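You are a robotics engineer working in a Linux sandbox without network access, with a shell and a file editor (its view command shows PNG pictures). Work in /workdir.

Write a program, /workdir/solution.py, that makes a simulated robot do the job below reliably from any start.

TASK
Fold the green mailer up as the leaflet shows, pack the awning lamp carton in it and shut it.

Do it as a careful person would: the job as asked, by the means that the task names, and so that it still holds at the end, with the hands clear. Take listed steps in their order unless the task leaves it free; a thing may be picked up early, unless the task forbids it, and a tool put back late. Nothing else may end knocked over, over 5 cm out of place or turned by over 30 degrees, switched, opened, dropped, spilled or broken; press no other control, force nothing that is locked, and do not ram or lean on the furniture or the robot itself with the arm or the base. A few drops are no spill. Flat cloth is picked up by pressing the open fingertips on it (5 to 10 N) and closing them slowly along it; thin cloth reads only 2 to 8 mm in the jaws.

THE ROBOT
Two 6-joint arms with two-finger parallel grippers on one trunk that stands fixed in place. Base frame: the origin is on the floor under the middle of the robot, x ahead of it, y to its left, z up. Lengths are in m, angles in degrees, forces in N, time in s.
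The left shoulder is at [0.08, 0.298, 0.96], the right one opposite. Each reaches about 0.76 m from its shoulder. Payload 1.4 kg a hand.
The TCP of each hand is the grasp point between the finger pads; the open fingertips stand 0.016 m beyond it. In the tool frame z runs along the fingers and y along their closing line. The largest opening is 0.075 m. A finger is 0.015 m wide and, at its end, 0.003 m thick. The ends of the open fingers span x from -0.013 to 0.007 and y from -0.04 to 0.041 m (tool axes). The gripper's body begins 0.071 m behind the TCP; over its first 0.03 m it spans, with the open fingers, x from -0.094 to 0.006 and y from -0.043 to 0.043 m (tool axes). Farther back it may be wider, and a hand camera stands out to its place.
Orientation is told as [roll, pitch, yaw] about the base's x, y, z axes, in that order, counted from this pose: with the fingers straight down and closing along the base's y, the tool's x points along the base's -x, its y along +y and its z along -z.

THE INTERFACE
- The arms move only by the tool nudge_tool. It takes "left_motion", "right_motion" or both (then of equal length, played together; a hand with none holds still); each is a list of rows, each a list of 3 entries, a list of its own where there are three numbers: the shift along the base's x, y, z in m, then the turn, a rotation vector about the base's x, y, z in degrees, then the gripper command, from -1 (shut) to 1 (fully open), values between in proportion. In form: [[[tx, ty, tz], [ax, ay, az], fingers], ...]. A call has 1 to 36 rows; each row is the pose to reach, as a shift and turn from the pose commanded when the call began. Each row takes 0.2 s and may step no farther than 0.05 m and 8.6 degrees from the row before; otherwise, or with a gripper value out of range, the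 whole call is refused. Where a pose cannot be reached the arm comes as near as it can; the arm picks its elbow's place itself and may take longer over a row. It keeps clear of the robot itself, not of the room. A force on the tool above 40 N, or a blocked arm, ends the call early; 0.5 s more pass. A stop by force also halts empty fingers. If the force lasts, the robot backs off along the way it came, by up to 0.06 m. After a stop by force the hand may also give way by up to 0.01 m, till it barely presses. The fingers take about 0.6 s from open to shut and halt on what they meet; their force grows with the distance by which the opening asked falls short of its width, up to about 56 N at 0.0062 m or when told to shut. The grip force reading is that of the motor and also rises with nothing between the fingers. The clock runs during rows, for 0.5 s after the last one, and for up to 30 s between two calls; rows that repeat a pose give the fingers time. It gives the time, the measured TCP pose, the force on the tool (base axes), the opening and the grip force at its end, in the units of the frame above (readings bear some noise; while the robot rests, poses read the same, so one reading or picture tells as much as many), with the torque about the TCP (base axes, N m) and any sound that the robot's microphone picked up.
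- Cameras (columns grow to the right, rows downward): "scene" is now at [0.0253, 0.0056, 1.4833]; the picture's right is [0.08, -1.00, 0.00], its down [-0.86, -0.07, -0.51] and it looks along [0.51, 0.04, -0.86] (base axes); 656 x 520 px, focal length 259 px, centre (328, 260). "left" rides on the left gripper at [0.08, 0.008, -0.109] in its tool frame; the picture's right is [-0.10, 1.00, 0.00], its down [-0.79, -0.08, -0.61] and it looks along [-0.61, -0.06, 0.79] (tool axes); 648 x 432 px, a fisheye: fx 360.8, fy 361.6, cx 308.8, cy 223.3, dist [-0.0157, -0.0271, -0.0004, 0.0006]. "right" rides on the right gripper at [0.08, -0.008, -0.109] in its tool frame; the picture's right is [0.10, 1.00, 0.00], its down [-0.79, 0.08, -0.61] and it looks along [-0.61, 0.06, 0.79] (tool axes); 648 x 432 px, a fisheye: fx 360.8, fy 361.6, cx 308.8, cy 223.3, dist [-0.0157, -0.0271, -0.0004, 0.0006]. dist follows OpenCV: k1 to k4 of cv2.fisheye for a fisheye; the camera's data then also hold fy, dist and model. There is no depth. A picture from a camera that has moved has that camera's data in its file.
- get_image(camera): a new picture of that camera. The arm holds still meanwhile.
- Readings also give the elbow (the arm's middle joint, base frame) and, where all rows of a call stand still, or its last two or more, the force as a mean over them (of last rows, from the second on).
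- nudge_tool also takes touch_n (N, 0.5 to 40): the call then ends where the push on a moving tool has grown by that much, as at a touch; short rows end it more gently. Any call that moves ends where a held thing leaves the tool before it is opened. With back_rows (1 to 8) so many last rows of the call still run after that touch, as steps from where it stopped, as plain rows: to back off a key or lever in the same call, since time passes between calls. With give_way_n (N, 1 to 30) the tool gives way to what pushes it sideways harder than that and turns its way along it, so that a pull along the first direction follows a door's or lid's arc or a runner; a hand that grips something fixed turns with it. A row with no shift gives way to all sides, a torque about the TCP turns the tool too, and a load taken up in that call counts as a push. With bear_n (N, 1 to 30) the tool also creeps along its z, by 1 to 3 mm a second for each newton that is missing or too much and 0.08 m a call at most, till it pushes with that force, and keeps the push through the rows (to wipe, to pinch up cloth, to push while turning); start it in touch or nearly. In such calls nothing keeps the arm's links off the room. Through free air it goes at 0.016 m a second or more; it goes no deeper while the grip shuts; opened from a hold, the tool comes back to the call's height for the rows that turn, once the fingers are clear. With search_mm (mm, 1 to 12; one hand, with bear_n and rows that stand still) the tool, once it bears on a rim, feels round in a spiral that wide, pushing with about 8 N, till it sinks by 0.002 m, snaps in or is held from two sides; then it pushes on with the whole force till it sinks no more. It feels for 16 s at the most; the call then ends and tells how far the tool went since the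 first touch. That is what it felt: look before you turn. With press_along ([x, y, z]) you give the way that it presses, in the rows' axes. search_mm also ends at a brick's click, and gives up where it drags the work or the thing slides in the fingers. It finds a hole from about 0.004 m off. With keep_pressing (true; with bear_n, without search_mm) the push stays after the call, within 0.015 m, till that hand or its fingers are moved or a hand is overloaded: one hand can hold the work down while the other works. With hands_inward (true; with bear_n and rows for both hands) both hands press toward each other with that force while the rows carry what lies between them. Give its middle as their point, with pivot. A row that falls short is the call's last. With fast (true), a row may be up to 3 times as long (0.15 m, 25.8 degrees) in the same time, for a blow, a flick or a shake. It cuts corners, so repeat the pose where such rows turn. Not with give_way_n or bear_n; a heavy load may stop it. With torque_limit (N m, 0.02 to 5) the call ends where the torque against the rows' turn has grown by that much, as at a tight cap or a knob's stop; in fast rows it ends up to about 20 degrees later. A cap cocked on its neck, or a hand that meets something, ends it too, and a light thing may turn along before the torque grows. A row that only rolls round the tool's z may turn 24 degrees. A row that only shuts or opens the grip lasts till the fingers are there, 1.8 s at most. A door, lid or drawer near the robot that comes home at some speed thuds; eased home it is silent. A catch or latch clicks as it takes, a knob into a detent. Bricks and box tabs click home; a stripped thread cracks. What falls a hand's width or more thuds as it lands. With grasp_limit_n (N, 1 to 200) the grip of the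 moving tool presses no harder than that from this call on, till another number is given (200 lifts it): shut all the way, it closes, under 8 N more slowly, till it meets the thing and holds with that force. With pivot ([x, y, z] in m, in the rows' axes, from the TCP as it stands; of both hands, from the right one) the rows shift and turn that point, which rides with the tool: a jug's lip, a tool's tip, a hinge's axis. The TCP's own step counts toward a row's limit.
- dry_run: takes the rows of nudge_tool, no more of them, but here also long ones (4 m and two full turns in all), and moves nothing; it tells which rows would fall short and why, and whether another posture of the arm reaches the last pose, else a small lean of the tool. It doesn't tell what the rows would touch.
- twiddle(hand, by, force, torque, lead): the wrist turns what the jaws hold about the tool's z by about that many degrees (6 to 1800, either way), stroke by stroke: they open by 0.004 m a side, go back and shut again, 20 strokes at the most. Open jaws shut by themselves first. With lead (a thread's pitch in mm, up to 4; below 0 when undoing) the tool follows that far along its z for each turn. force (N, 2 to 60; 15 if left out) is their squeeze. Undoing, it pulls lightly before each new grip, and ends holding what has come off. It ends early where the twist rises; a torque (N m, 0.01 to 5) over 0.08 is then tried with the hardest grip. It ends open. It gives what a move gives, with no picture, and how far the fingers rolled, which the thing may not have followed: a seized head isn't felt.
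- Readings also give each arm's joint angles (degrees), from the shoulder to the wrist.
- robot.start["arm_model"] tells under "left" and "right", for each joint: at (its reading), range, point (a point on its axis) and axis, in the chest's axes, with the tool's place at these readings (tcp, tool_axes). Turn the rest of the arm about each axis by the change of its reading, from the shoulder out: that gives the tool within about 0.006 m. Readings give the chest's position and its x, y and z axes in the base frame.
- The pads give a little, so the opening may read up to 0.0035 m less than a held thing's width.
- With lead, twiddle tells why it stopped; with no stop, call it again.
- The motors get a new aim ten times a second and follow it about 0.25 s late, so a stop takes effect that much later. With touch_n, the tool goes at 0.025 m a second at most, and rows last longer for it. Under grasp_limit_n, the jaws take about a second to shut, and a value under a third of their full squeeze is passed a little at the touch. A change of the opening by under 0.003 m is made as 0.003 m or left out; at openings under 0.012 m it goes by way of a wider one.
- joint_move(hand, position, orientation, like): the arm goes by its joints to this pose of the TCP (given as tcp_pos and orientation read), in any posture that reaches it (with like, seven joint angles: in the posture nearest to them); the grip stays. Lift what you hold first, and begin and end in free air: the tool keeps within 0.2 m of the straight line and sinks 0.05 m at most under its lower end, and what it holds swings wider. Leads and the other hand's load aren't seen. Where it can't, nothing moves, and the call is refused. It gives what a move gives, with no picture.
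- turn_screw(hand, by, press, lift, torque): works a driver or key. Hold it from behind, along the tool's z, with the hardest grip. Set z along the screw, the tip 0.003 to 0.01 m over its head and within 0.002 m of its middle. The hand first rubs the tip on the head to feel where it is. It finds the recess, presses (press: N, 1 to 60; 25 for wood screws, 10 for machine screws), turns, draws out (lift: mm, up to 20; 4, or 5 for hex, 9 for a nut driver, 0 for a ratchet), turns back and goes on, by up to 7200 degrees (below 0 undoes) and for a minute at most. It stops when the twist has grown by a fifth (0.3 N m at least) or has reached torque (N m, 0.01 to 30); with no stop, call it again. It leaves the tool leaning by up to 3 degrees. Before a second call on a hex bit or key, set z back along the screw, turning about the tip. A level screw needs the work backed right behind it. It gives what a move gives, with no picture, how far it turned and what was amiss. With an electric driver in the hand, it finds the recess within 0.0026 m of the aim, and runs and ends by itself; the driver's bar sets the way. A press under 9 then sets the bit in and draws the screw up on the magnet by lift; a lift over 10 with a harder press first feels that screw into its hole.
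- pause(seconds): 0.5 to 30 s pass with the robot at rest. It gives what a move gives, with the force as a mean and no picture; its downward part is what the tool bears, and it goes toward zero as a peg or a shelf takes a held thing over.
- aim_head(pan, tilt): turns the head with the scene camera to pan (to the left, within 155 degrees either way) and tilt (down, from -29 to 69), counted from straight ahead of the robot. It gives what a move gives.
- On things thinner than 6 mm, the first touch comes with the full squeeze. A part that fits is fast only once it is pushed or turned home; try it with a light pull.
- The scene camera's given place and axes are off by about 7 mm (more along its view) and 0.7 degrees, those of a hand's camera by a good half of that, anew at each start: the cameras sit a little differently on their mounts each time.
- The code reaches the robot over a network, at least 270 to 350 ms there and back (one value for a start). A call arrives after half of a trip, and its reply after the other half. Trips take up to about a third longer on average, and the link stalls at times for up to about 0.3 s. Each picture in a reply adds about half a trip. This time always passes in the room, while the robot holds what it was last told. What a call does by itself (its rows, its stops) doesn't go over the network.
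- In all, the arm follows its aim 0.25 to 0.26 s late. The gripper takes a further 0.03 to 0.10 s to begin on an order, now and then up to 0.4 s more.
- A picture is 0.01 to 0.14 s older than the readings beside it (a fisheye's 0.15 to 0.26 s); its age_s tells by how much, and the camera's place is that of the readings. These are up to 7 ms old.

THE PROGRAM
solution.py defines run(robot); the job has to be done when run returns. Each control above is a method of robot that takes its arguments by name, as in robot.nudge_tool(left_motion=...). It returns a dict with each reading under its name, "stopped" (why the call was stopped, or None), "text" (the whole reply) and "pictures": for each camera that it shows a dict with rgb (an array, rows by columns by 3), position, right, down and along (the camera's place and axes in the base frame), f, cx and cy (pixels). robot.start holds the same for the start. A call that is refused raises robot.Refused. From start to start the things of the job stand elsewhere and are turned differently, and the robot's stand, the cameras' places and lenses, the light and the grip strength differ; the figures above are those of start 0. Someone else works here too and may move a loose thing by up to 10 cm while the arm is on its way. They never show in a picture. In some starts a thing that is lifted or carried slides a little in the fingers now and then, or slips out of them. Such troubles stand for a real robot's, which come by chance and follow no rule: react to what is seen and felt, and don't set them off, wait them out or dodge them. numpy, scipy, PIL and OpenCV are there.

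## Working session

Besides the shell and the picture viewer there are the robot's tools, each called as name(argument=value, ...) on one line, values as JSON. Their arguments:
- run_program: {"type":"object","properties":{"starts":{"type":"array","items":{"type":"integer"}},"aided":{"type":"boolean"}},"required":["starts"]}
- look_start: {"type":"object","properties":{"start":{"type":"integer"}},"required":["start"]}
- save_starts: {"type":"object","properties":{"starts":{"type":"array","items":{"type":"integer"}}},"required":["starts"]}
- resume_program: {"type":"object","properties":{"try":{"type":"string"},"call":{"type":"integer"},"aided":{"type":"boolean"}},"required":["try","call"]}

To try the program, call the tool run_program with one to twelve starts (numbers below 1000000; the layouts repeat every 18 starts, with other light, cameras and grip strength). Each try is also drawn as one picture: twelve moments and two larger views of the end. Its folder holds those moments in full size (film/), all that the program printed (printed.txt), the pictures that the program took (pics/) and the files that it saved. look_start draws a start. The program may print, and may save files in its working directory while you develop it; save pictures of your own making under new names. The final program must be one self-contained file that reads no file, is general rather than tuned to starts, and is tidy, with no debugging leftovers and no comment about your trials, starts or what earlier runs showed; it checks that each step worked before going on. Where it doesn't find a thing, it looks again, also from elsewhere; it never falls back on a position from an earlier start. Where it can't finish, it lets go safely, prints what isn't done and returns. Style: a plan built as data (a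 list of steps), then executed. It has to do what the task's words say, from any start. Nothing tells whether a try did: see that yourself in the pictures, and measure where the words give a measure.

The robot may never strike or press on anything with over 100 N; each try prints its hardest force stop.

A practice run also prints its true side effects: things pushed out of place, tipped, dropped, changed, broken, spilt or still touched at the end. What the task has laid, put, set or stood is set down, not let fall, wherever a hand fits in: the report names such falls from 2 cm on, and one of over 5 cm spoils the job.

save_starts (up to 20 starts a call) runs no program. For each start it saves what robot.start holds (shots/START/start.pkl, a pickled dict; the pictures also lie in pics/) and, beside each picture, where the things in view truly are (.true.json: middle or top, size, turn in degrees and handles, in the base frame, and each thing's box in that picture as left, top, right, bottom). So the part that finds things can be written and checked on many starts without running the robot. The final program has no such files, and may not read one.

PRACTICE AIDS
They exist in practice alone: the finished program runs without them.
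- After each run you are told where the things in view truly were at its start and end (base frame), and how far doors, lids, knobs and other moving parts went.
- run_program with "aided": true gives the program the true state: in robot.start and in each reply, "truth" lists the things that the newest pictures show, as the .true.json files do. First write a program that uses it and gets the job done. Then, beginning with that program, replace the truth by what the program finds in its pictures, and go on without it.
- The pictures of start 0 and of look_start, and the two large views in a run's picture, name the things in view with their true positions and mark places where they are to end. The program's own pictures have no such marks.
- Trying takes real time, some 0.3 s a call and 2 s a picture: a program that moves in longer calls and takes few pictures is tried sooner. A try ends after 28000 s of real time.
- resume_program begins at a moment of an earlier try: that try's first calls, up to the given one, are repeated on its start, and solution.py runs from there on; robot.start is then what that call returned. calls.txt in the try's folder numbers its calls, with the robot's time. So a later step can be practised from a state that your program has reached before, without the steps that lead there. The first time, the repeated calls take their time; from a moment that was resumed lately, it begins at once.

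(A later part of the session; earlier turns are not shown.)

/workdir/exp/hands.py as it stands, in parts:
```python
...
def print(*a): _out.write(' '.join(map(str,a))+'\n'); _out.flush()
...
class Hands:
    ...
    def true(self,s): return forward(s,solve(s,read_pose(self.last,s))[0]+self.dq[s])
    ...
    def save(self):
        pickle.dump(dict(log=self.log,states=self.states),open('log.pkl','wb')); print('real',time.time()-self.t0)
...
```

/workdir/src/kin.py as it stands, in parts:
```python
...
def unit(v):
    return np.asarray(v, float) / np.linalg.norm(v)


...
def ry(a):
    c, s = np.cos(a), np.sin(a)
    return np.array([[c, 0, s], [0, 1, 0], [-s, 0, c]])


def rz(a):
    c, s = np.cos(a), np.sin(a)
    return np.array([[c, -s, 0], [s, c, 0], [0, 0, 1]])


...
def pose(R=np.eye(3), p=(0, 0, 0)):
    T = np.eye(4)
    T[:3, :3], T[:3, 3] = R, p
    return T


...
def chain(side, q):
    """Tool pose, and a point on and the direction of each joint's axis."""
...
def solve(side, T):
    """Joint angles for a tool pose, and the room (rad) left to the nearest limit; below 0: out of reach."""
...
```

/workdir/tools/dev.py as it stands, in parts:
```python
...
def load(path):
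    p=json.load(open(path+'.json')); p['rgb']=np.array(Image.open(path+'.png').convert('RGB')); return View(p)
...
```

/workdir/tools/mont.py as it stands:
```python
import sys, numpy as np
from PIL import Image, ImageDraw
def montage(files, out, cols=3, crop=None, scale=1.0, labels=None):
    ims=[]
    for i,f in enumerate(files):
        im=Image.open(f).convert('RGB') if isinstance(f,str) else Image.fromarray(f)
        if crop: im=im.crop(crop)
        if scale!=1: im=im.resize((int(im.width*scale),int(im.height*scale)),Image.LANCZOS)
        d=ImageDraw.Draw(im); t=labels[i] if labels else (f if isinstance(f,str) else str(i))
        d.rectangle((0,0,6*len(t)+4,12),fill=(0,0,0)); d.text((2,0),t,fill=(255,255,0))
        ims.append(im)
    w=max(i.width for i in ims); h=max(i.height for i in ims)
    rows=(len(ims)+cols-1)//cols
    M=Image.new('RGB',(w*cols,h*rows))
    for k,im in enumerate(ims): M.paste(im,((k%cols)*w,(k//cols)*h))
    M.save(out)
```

```bash
cd /workdir
cat > tools/t_probe.py <<'E'
exec(open('/workdir/tools/dev.py').read())
import re
def boundary(run):
    out=[]
    for kind,grip,W,text in pickle.load(open(f'/workdir/runs/{run}/probes.pkl','rb')):
        m=re.search(r'(left|right) hand would fall short: row (\d+).*?\(row \d+: (.*?); short by ([\d.]+) m and ([\d.]+)',text)
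        out.append((kind,grip,W,None if not m else (m[1],int(m[2]),m[3],float(m[4]),float(m[5]))))
    return out
if __name__=='__main__':
  from collections import Counter
  for run in ('010_start4','010_start22','010_start40','010_start58'):
    b=boundary(run); print(run,len(b),Counter((x[3][2],x[3][1]<=2) if x[3] else None for x in b))
    for x in b[:4]: print(x[3], {s:(w[0][:3,3],w[1][:3,3],w[2][:3,3],w[-1][:3,3]) for s,w in x[2].items()})
E
python3 tools/t_probe.py | cut -c1-400
```

```text
010_start4 178 Counter({("the arm would meet the robot's body", False): 178})
('right', 7, "the arm would meet the robot's body", 0.004, 0.0) {'right': (array([ 0.36  , -0.0391,  0.7973]), array([ 0.353 , -0.0391,  0.7973]), array([ 0.346 , -0.0391,  0.7973]), array([ 0.129 , -0.0391,  0.7973]))}
('right', 22, "the arm would meet the robot's body", 0.004, 0.0) {'right': (array([ 0.36  , -0.0124,  0.8515]), array([ 0.353 , -0.0124,  0.8515]), array([ 0.346 , -0.0124,  0.8515]), array([ 0.129 , -0.0124,  0.8515]))}
('right', 21, "the arm would meet the robot's body", 0.006, 0.0) {'right': (array([ 0.36  , -0.2929,  0.8516]), array([ 0.353 , -0.2929,  0.8516]), array([ 0.346 , -0.2929,  0.8516]), array([ 0.129 , -0.2929,  0.8516]))}
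('right', 22, "the arm would meet the robot's body", 0.005, 0.0) {'right': (array([ 0.36  , -0.3115,  0.8555]), array([ 0.353 , -0.3115,  0.8555]), array([ 0.346 , -0.3115,  0.8555]), array([ 0.129 , -0.3115,  0.8555]))}
010_start22 168 Counter({("the arm would meet the robot's body", False): 166, ("the arm would meet the robot's body", True): 1, ('joint 6 at its end (1 is at the shoulder)', False): 1})
('right', 23, "the arm would meet the robot's body", 0.004, 0.0) {'right': (array([ 0.36  , -0.2163,  0.8585]), array([ 0.353 , -0.2163,  0.8585]), array([ 0.346 , -0.2163,  0.8585]), array([ 0.129 , -0.2163,  0.8585]))}
('right', 20, "the arm would meet the robot's body", 0.008, 0.0) {'right': (array([ 0.36 , -0.157,  0.746]), array([ 0.353, -0.157,  0.746]), array([ 0.346, -0.157,  0.746]), array([ 0.129, -0.157,  0.746]))}
('right', 27, "the arm would meet the robot's body", 0.007, 0.0) {'right': (array([ 0.36  , -0.2316,  0.7524]), array([ 0.353 , -0.2316,  0.7524]), array([ 0.346 , -0.2316,  0.7524]), array([ 0.129 , -0.2316,  0.7524]))}
('right', 26, "the arm would meet the robot's body", 0.006, 0.0) {'right': (array([ 0.36  , -0.3733,  0.8015]), array([ 0.353 , -0.3733,  0.8015]), array([ 0.346 , -0.3733,  0.8015]), array([ 0.129 , -0.3733,  0.8015]))}
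010_start40 148 Counter({('the arm would meet the other arm', False): 107, None: 21, ("the arm would meet the robot's body", True): 8, ('joint 4 at its end (1 is at the shoulder)', False): 5, ('joint 6 at its end (1 is at the shoulder)', False): 4, ('the arm would meet the other arm', True): 2, ("the arm can't take that pose from this posture", False): 1})
('right', 22, 'the arm would meet the other arm', 0.007, 0.0) {'right': (array([ 0.3639, -0.229 ,  0.7772]), array([ 0.3639, -0.22  ,  0.7772]), array([ 0.3639, -0.211 ,  0.7772]), array([0.3639, 0.068 , 0.7772])), 'left': (array([0.3163, 0.071 , 0.7642]), array([0.3163, 0.071 , 0.7642]), array([0.3163, 0.071 , 0.7642]), array([0.3163, 0.071 , 0.7642]))}
('right', 25, 'the arm would meet the other arm', 0.006, 0.0) {'right': (array([ 0.359 , -0.2455,  0.7904]), array([ 0.359 , -0.2365,  0.7904]), array([ 0.359 , -0.2275,  0.7904]), array([0.359 , 0.0515, 0.7904])), 'left': (array([0.357 , 0.0545, 0.7961]), array([0.357 , 0.0545, 0.7961]), array([0.357 , 0.0545, 0.7961]), array([0.357 , 0.0545, 0.7961]))}
('right', 5, 'the arm would meet the other arm', 0.005, 0.0) {'right': (array([ 0.3601, -0.2489,  0.8534]), array([ 0.3601, -0.2399,  0.8534]), array([ 0.3601, -0.2309,  0.8534]), array([0.3601, 0.0481, 0.8534])), 'left': (array([0.372 , 0.0511, 0.7735]), array([0.372 , 0.0511, 0.7735]), array([0.372 , 0.0511, 0.7735]), array([0.372 , 0.0511, 0.7735]))}
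('right', 15, 'the arm would meet the other arm', 0.003, 0.0) {'right': (array([ 0.3677, -0.235 ,  0.8067]), array([ 0.3677, -0.226 ,  0.8067]), array([ 0.3677, -0.217 ,  0.8067]), array([0.3677, 0.062 , 0.8067])), 'left': (array([0.3143, 0.065 , 0.783 ]), array([0.3143, 0.065 , 0.783 ]), array([0.3143, 0.065 , 0.783 ]), array([0.3143, 0.065 , 0.783 ]))}
010_start58 166 Counter({('the arm would meet the other arm', False): 119, None: 23, ('joint 4 at its end (1 is at the shoulder)', False): 10, ('the arm would meet the other arm', True): 4, ("the arm can't take that pose from this posture", False): 4, ("the arm would meet the robot's body", True): 4, ('joint 6 at its end (1 is at the shoulder)', False): 1, ('joint 6 at its end (1 is at the shoulde
('right', 15, 'the arm would meet the other arm', 0.011, 0.0) {'right': (array([ 0.3901, -0.2688,  0.8551]), array([ 0.3901, -0.2598,  0.8551]), array([ 0.3901, -0.2508,  0.8551]), array([0.3901, 0.0282, 0.8551])), 'left': (array([0.4269, 0.0312, 0.7905]), array([0.4269, 0.0312, 0.7905]), array([0.4269, 0.0312, 0.7905]), array([0.4269, 0.0312, 0.7905]))}
('right', 32, 'the arm would meet the other arm', 0.003, 0.0) {'right': (array([ 0.2663, -0.2125,  0.7872]), array([ 0.2663, -0.2035,  0.7872]), array([ 0.2663, -0.1945,  0.7872]), array([0.2663, 0.0845, 0.7872])), 'left': (array([0.3243, 0.0875, 0.7754]), array([0.3243, 0.0875, 0.7754]), array([0.3243, 0.0875, 0.7754]), array([0.3243, 0.0875, 0.7754]))}
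('right', 8, 'the arm would meet the other arm', 0.009, 0.0) {'right': (array([ 0.3132, -0.2187,  0.8158]), array([ 0.3132, -0.2097,  0.8158]), array([ 0.3132, -0.2007,  0.8158]), array([0.3132, 0.0783, 0.8158])), 'left': (array([0.3497, 0.0813, 0.7738]), array([0.3497, 0.0813, 0.7738]), array([0.3497, 0.0813, 0.7738]), array([0.3497, 0.0813, 0.7738]))}
('right', 17, 'the arm would meet the other arm', 0.011, 0.0) {'right': (array([ 0.3969, -0.2564,  0.8101]), array([ 0.3969, -0.2474,  0.8101]), array([ 0.3969, -0.2384,  0.8101]), array([0.3969, 0.0406, 0.8101])), 'left': (array([0.3413, 0.0436, 0.7763]), array([0.3413, 0.0436, 0.7763]), array([0.3413, 0.0436, 0.7763]), array([0.3413, 0.0436, 0.7763]))}
```

```bash
cd /workdir; cat > tools/t_clear.py <<'E'
__name__='x'
exec(open('/workdir/tools/t_probe.py').read())
# spheres: (frame, centre, radius); frame f = finger (y counts from the pad face, mirrored), t = tool, w = wrist link (R3 at wrist centre), a = forearm
S0=[('f',(0,0.002,0.010),0.007),('f',(-0.008,0.004,-0.012),0.012),('f',(-0.02,0.008,-0.04),0.018),('f',(-0.065,0.008,-0.06),0.015),('f',(-0.005,0.012,-0.062),0.014),
    ('m',(-0.01,0.025,-0.08),0.018),('m',(-0.078,0.025,-0.08),0.018),('t',(-0.044,0,-0.115),0.032),('t',(-0.044,0,-0.17),0.032),('t',(-0.082,0,-0.10),0.018),
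    ('t',(0.04,0,-0.115),0.012),('t',(0.088,0,-0.115),0.018),('w',(0.065,0,0),0.033),('w',(0.05,0,0.05),0.025),('w',(0,0,0.074),0.036),('a',(-0.06,0,-0.02),0.03)]
P0=np.array([[*c,r] for _,c,r in S0])
def frames(side,T):
    q=solve(side,T)[0]; _,pts,_=chain(side,q); R0=rz(q[0])
    return T,pose(R0@ry(q[1]+q[2]+q[3]),pts[4]),pose(R0@ry(q[1]+q[2]),pts[3])
def balls(P,F,grip):
    """F: (n,3,4,4) -> (n,k,4)"""
    out=[]
    for (kind,_,_),p in zip(S0,P):
        T=F[:,{'w':1,'a':2}.get(kind,0)]
        for sg in ((1,-1) if kind in 'fm' else (1,)):
            c=np.tile(p[:3],(len(F),1))
            if kind=='f': c[:,1]+=(grip+1)*0.01875
            c[:,1]*=sg
            out.append(np.column_stack([np.einsum('nij,nj->ni',T[:,:3,:3],c)+T[:,:3,3],np.full(len(F),p[3])]))
    return np.stack(out,1)
body=[];arm=[]
for run in ('010_start4','010_start22','010_start40','010_start58'):
    for kind,grip,W,b in boundary(run):
        if not b or b[1]<=2 or b[4]>0.5: continue
        T=W['right'][b[1]-1].copy(); d=unit(W['right'][1][:3,3]-W['right'][0][:3,3]); T[:3,3]-=d*b[3]
        if 'body' in b[2] and 'left' not in W: body.append((frames('right',T),grip))
        elif 'other' in b[2]: arm.append((frames('right',T),frames('left',W['left'][0]),grip))
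BF=np.array([b[0] for b in body]); BG=np.array([b[1] for b in body]); AR=np.array([a[0] for a in arm]); AL=np.array([a[1] for a in arm]); AG=np.array([a[2] for a in arm])
def dist(x,soft=0.0):
    P=P0+x[:P0.size].reshape(-1,4); x1,y1,z0,z1,mb,ma=x[P0.size:]+[0.16,0.42,0.86,0.89,0.01,0.02]
    B=balls(P,BF,BG); e=np.stack([B[...,0]-x1,np.abs(B[...,1])-y1,np.maximum(z0-B[...,2],B[...,2]-z1)],-1)
    db=np.linalg.norm(np.maximum(e,0),axis=-1)+np.minimum(e.max(-1),0)-B[...,3]-mb
    R,L=balls(P,AR,AG),balls(P,AL,AG); da=(np.linalg.norm(R[:,:,None,:3]-L[:,None,:,:3],axis=-1)-R[:,:,None,3]-L[:,None,:,3]-ma).reshape(len(R),-1)
    return db,da
def res(x):
    db,da=dist(x); return np.r_[db.min(1)/0.003,da.min(1)/0.003,x[:P0.size]/0.008,x[P0.size:]/[0.05,0.1,0.1,0.05,0.02,0.02]]
best=None
for z0 in (0,-0.06,-0.12):
    x=np.zeros(P0.size+6); x[-4]=z0
    r=least_squares(res,x,loss='soft_l1',x_scale=0.005,max_nfev=40)
    db,da=dist(r.x); print(z0,r.cost,r.x[-6:]+[0.16,0.42,0.86,0.89,0.01,0.02],np.percentile(db.min(1),[1,10,50,90,99]),np.percentile(da.min(1),[1,10,50,90,99]))
    if best is None or r.cost<best.cost: best=r
P=P0+best.x[:P0.size].reshape(-1,4)
for (k,_,_),p in zip(S0,P): print(k,p.round(3))
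db,da=dist(best.x); print(np.bincount(db.argmin(1)))
E
timeout 550 python3 tools/t_clear.py
```

```text
0 355.5644008835949 [ 0.1447  0.4229  0.7971  0.8518  0.0132 -0.0085] [-0.0067 -0.0028 -0.0001  0.0041  0.0343] [-0.0096 -0.0046 -0.0001  0.005   0.0123]
-0.06 356.0893330619053 [ 0.1457  0.4234  0.798   0.8523  0.0122 -0.0101] [-0.0064 -0.0027 -0.0001  0.0041  0.0343] [-0.0088 -0.0055  0.0001  0.0055  0.0116]
-0.12 359.7614057321528 [ 0.1491  0.4268  0.7966  0.8549  0.0095 -0.0091] [-0.0054 -0.003  -0.0001  0.004   0.0336] [-0.0108 -0.0055 -0.      0.0054  0.011 ]
f [0.002 0.    0.017 0.01 ]
f [ 0.004  0.002 -0.009  0.013]
f [-0.038  0.023 -0.034  0.009]
f [-0.09   0.021 -0.062  0.012]
f [ 0.004  0.02  -0.053  0.012]
m [-0.003  0.036 -0.073  0.012]
m [-0.085  0.04  -0.08   0.01 ]
t [-0.041  0.017 -0.11   0.017]
t [-0.044  0.    -0.168  0.036]
t [-0.09   0.001 -0.102  0.016]
t [ 0.024  0.001 -0.116  0.012]
t [ 0.089 -0.006 -0.123  0.019]
w [ 0.074 -0.001 -0.003  0.036]
w [ 0.071 -0.001  0.025  0.034]
w [ 0.005 -0.001  0.072  0.053]
a [-0.061  0.001 -0.023  0.033]
[13 16 17 31 16  4 27  6 46 27 17 14 19  4  0 10  3  1 73]
```

```bash
cd /workdir
python3 - <<'E'
import json
for i in range(18):
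    T={}
    for c in ['scene','left','right']:
        for t in json.load(open(f'/workdir/shots/{i}/pics/000_{c}.true.json'))['things']: T[t['name']]=t
    print(i,[(n[:9],t['centre'][:2],t.get('yaw'))+((t['size'],t['centre'][2]) if i==0 or ('leaf' in n and i<4) else ()) for n,t in T.items() if not n.startswith('green mailer ')])
E
python3 - <<'E'
import pickle
s=pickle.load(open('/workdir/shots/4/start.pkl','rb'))
print({k:(v if k not in('pictures','text','arm_model') else '...') for k,v in s.items()}); print({k:v for k,v in s['pictures']['left'].items() if k!='rgb'})
E
```

```text
0 [('green mai', [0.394, 0.272], -82.0, [0.216, 0.133, 0.003], 0.741), ('awning la', [0.582, -0.269], -59.0, [0.13, 0.052, 0.032], 0.756), ('drill bit', [0.515, -0.16], -7.0, [0.104, 0.006, 0.007], 0.743)]
1 [('green mai', [0.399, -0.088], -133.0), ('awning la', [0.488, -0.597], 157.0), ('drill bit', [0.322, -0.407], -52.0)]
2 [('green mai', [0.342, 0.139], -78.0), ('awning la', [0.614, -0.012], 179.0)]
3 [('green mai', [0.388, 0.231], -101.0), ('awning la', [0.63, -0.025], -13.0), ('drill bit', [0.515, -0.16], -7.0)]
4 [('green mai', [0.422, 0.079], -110.0), ('awning la', [0.738, -0.245], -81.0)]
5 [('green mai', [0.271, 0.166], -77.0), ('awning la', [0.522, -0.092], 15.0)]
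6 [('green mai', [0.261, 0.07], -108.0), ('awning la', [0.536, -0.078], -94.0), ('drill bit', [0.415, -0.21], -7.0)]
7 [('green mai', [0.347, 0.2], -88.0), ('awning la', [0.774, -0.127], -43.0)]
8 [('green mai', [0.274, 0.272], -112.0), ('awning la', [0.669, -0.167], 47.0), ('drill bit', [0.415, -0.06], -7.0)]
9 [('green mai', [0.292, 0.256], -86.0), ('awning la', [0.645, -0.24], -47.0)]
10 [('green mai', [0.277, 0.268], -63.0), ('awning la', [0.519, 0.036], 37.0)]
11 [('green mai', [0.288, 0.057], -103.0), ('awning la', [0.482, -0.116], -83.0)]
12 [('green mai', [0.322, 0.23], -70.0), ('awning la', [0.543, 0.039], -152.0)]
13 [('green mai', [0.307, 0.184], -85.0), ('awning la', [0.704, -0.133], 59.0)]
14 [('green mai', [0.248, 0.164], -89.0), ('awning la', [0.602, -0.141], 173.0)]
15 [('green mai', [0.406, 0.09], -52.0), ('awning la', [0.728, -0.151], 116.0)]
16 [('green mai', [0.32, 0.164], -64.0), ('awning la', [0.633, -0.252], -169.0)]
17 [('green mai', [0.394, 0.292], -61.0), ('awning la', [0.653, -0.022], 143.0)]
{'stopped': None, 'text': '...', 'time_s': 0.0, 'left_tcp_pos': [0.3086, 0.1313, 0.9507], 'left_orientation': [0.1, -0.8, -0.8], 'left_wrist_force': [-0.5, 1.3, -0.3], 'left_moment': [0.02, 0.01, -0.02], 'left_opening': 0.075, 'left_gripper_force': 0.1, 'left_joint angles': [30.3, 14.1, 0.0, 95.2, 70.0, 90.5, 29.5], 'left_elbow': [0.133, 0.2569, 1.2158], 'right_tcp_pos': [0.2626, -0.465, 1.0153], 'right_orientation': [-0.2, 0.6, -0.8], 'right_wrist_force': [0.4, 0.2, 0.0], 'right_moment': [0.01, -0.01, 0.02], 'right_opening': 0.075, 'right_gripper_force': 0.0, 'right_joint angles': [-33.5, 6.2, 0.0, 90.1, 84.1, 90.5, -32.8], 'right_elbow': [0.1, -0.327, 1.2219], 'chest position': [-0.0, 0.0001, 0.96], 'chest axes': [[1.0, -0.0002, 0.0], [0.0002, 1.0, 0.0],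 [0.0, 0.0, 1.0]], 'head pan, tilt': [-1.2, 56.3], 'pictures': '...', 'arm_model': '...'}
{'position': array([0.2268, 0.1407, 1.0593]), 'right': array([0.1113, 0.9938, 0.0055]), 'down': array([ 0.7763, -0.0904,  0.6238]), 'along': array([ 0.6204, -0.0652, -0.7815]), 'f': 360.8, 'cx': 308.8, 'cy': 223.3, 'fy': 361.6, 'dist': array([-0.0157, -0.0271, -0.0004,  0.0006]), 'model': 'fisheye', 'age_s': 0.213}
```

```bash
cd /workdir; cat tools/mont.py; python3 - <<'E'
import sys; sys.path.insert(0,'/workdir/tools')
from PIL import Image
ims=[Image.open(f'/workdir/shots/{i}/pics/000_scene.png').convert('RGB').crop((40,70,560,380)) for i in (1,6,10,15)]
W=Image.new('RGB',(1040,620))
for k,im in enumerate(ims): W.paste(im,(520*(k%2),310*(k//2)))
W.save('/workdir/out/m.png')
E
```

```text
import sys, numpy as np
from PIL import Image, ImageDraw
def montage(files, out, cols=3, crop=None, scale=1.0, labels=None):
    ims=[]
    for i,f in enumerate(files):
        im=Image.open(f).convert('RGB') if isinstance(f,str) else Image.fromarray(f)
        if crop: im=im.crop(crop)
        if scale!=1: im=im.resize((int(im.width*scale),int(im.height*scale)),Image.LANCZOS)
        d=ImageDraw.Draw(im); t=labels[i] if labels else (f if isinstance(f,str) else str(i))
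        d.rectangle((0,0,6*len(t)+4,12),fill=(0,0,0)); d.text((2,0),t,fill=(255,255,0))
        ims.append(im)
    w=max(i.width for i in ims); h=max(i.height for i in ims)
    rows=(len(ims)+cols-1)//cols
    M=Image.new('RGB',(w*cols,h*rows))
    for k,im in enumerate(ims): M.paste(im,((k%cols)*w,(k//cols)*h))
    M.save(out)
```

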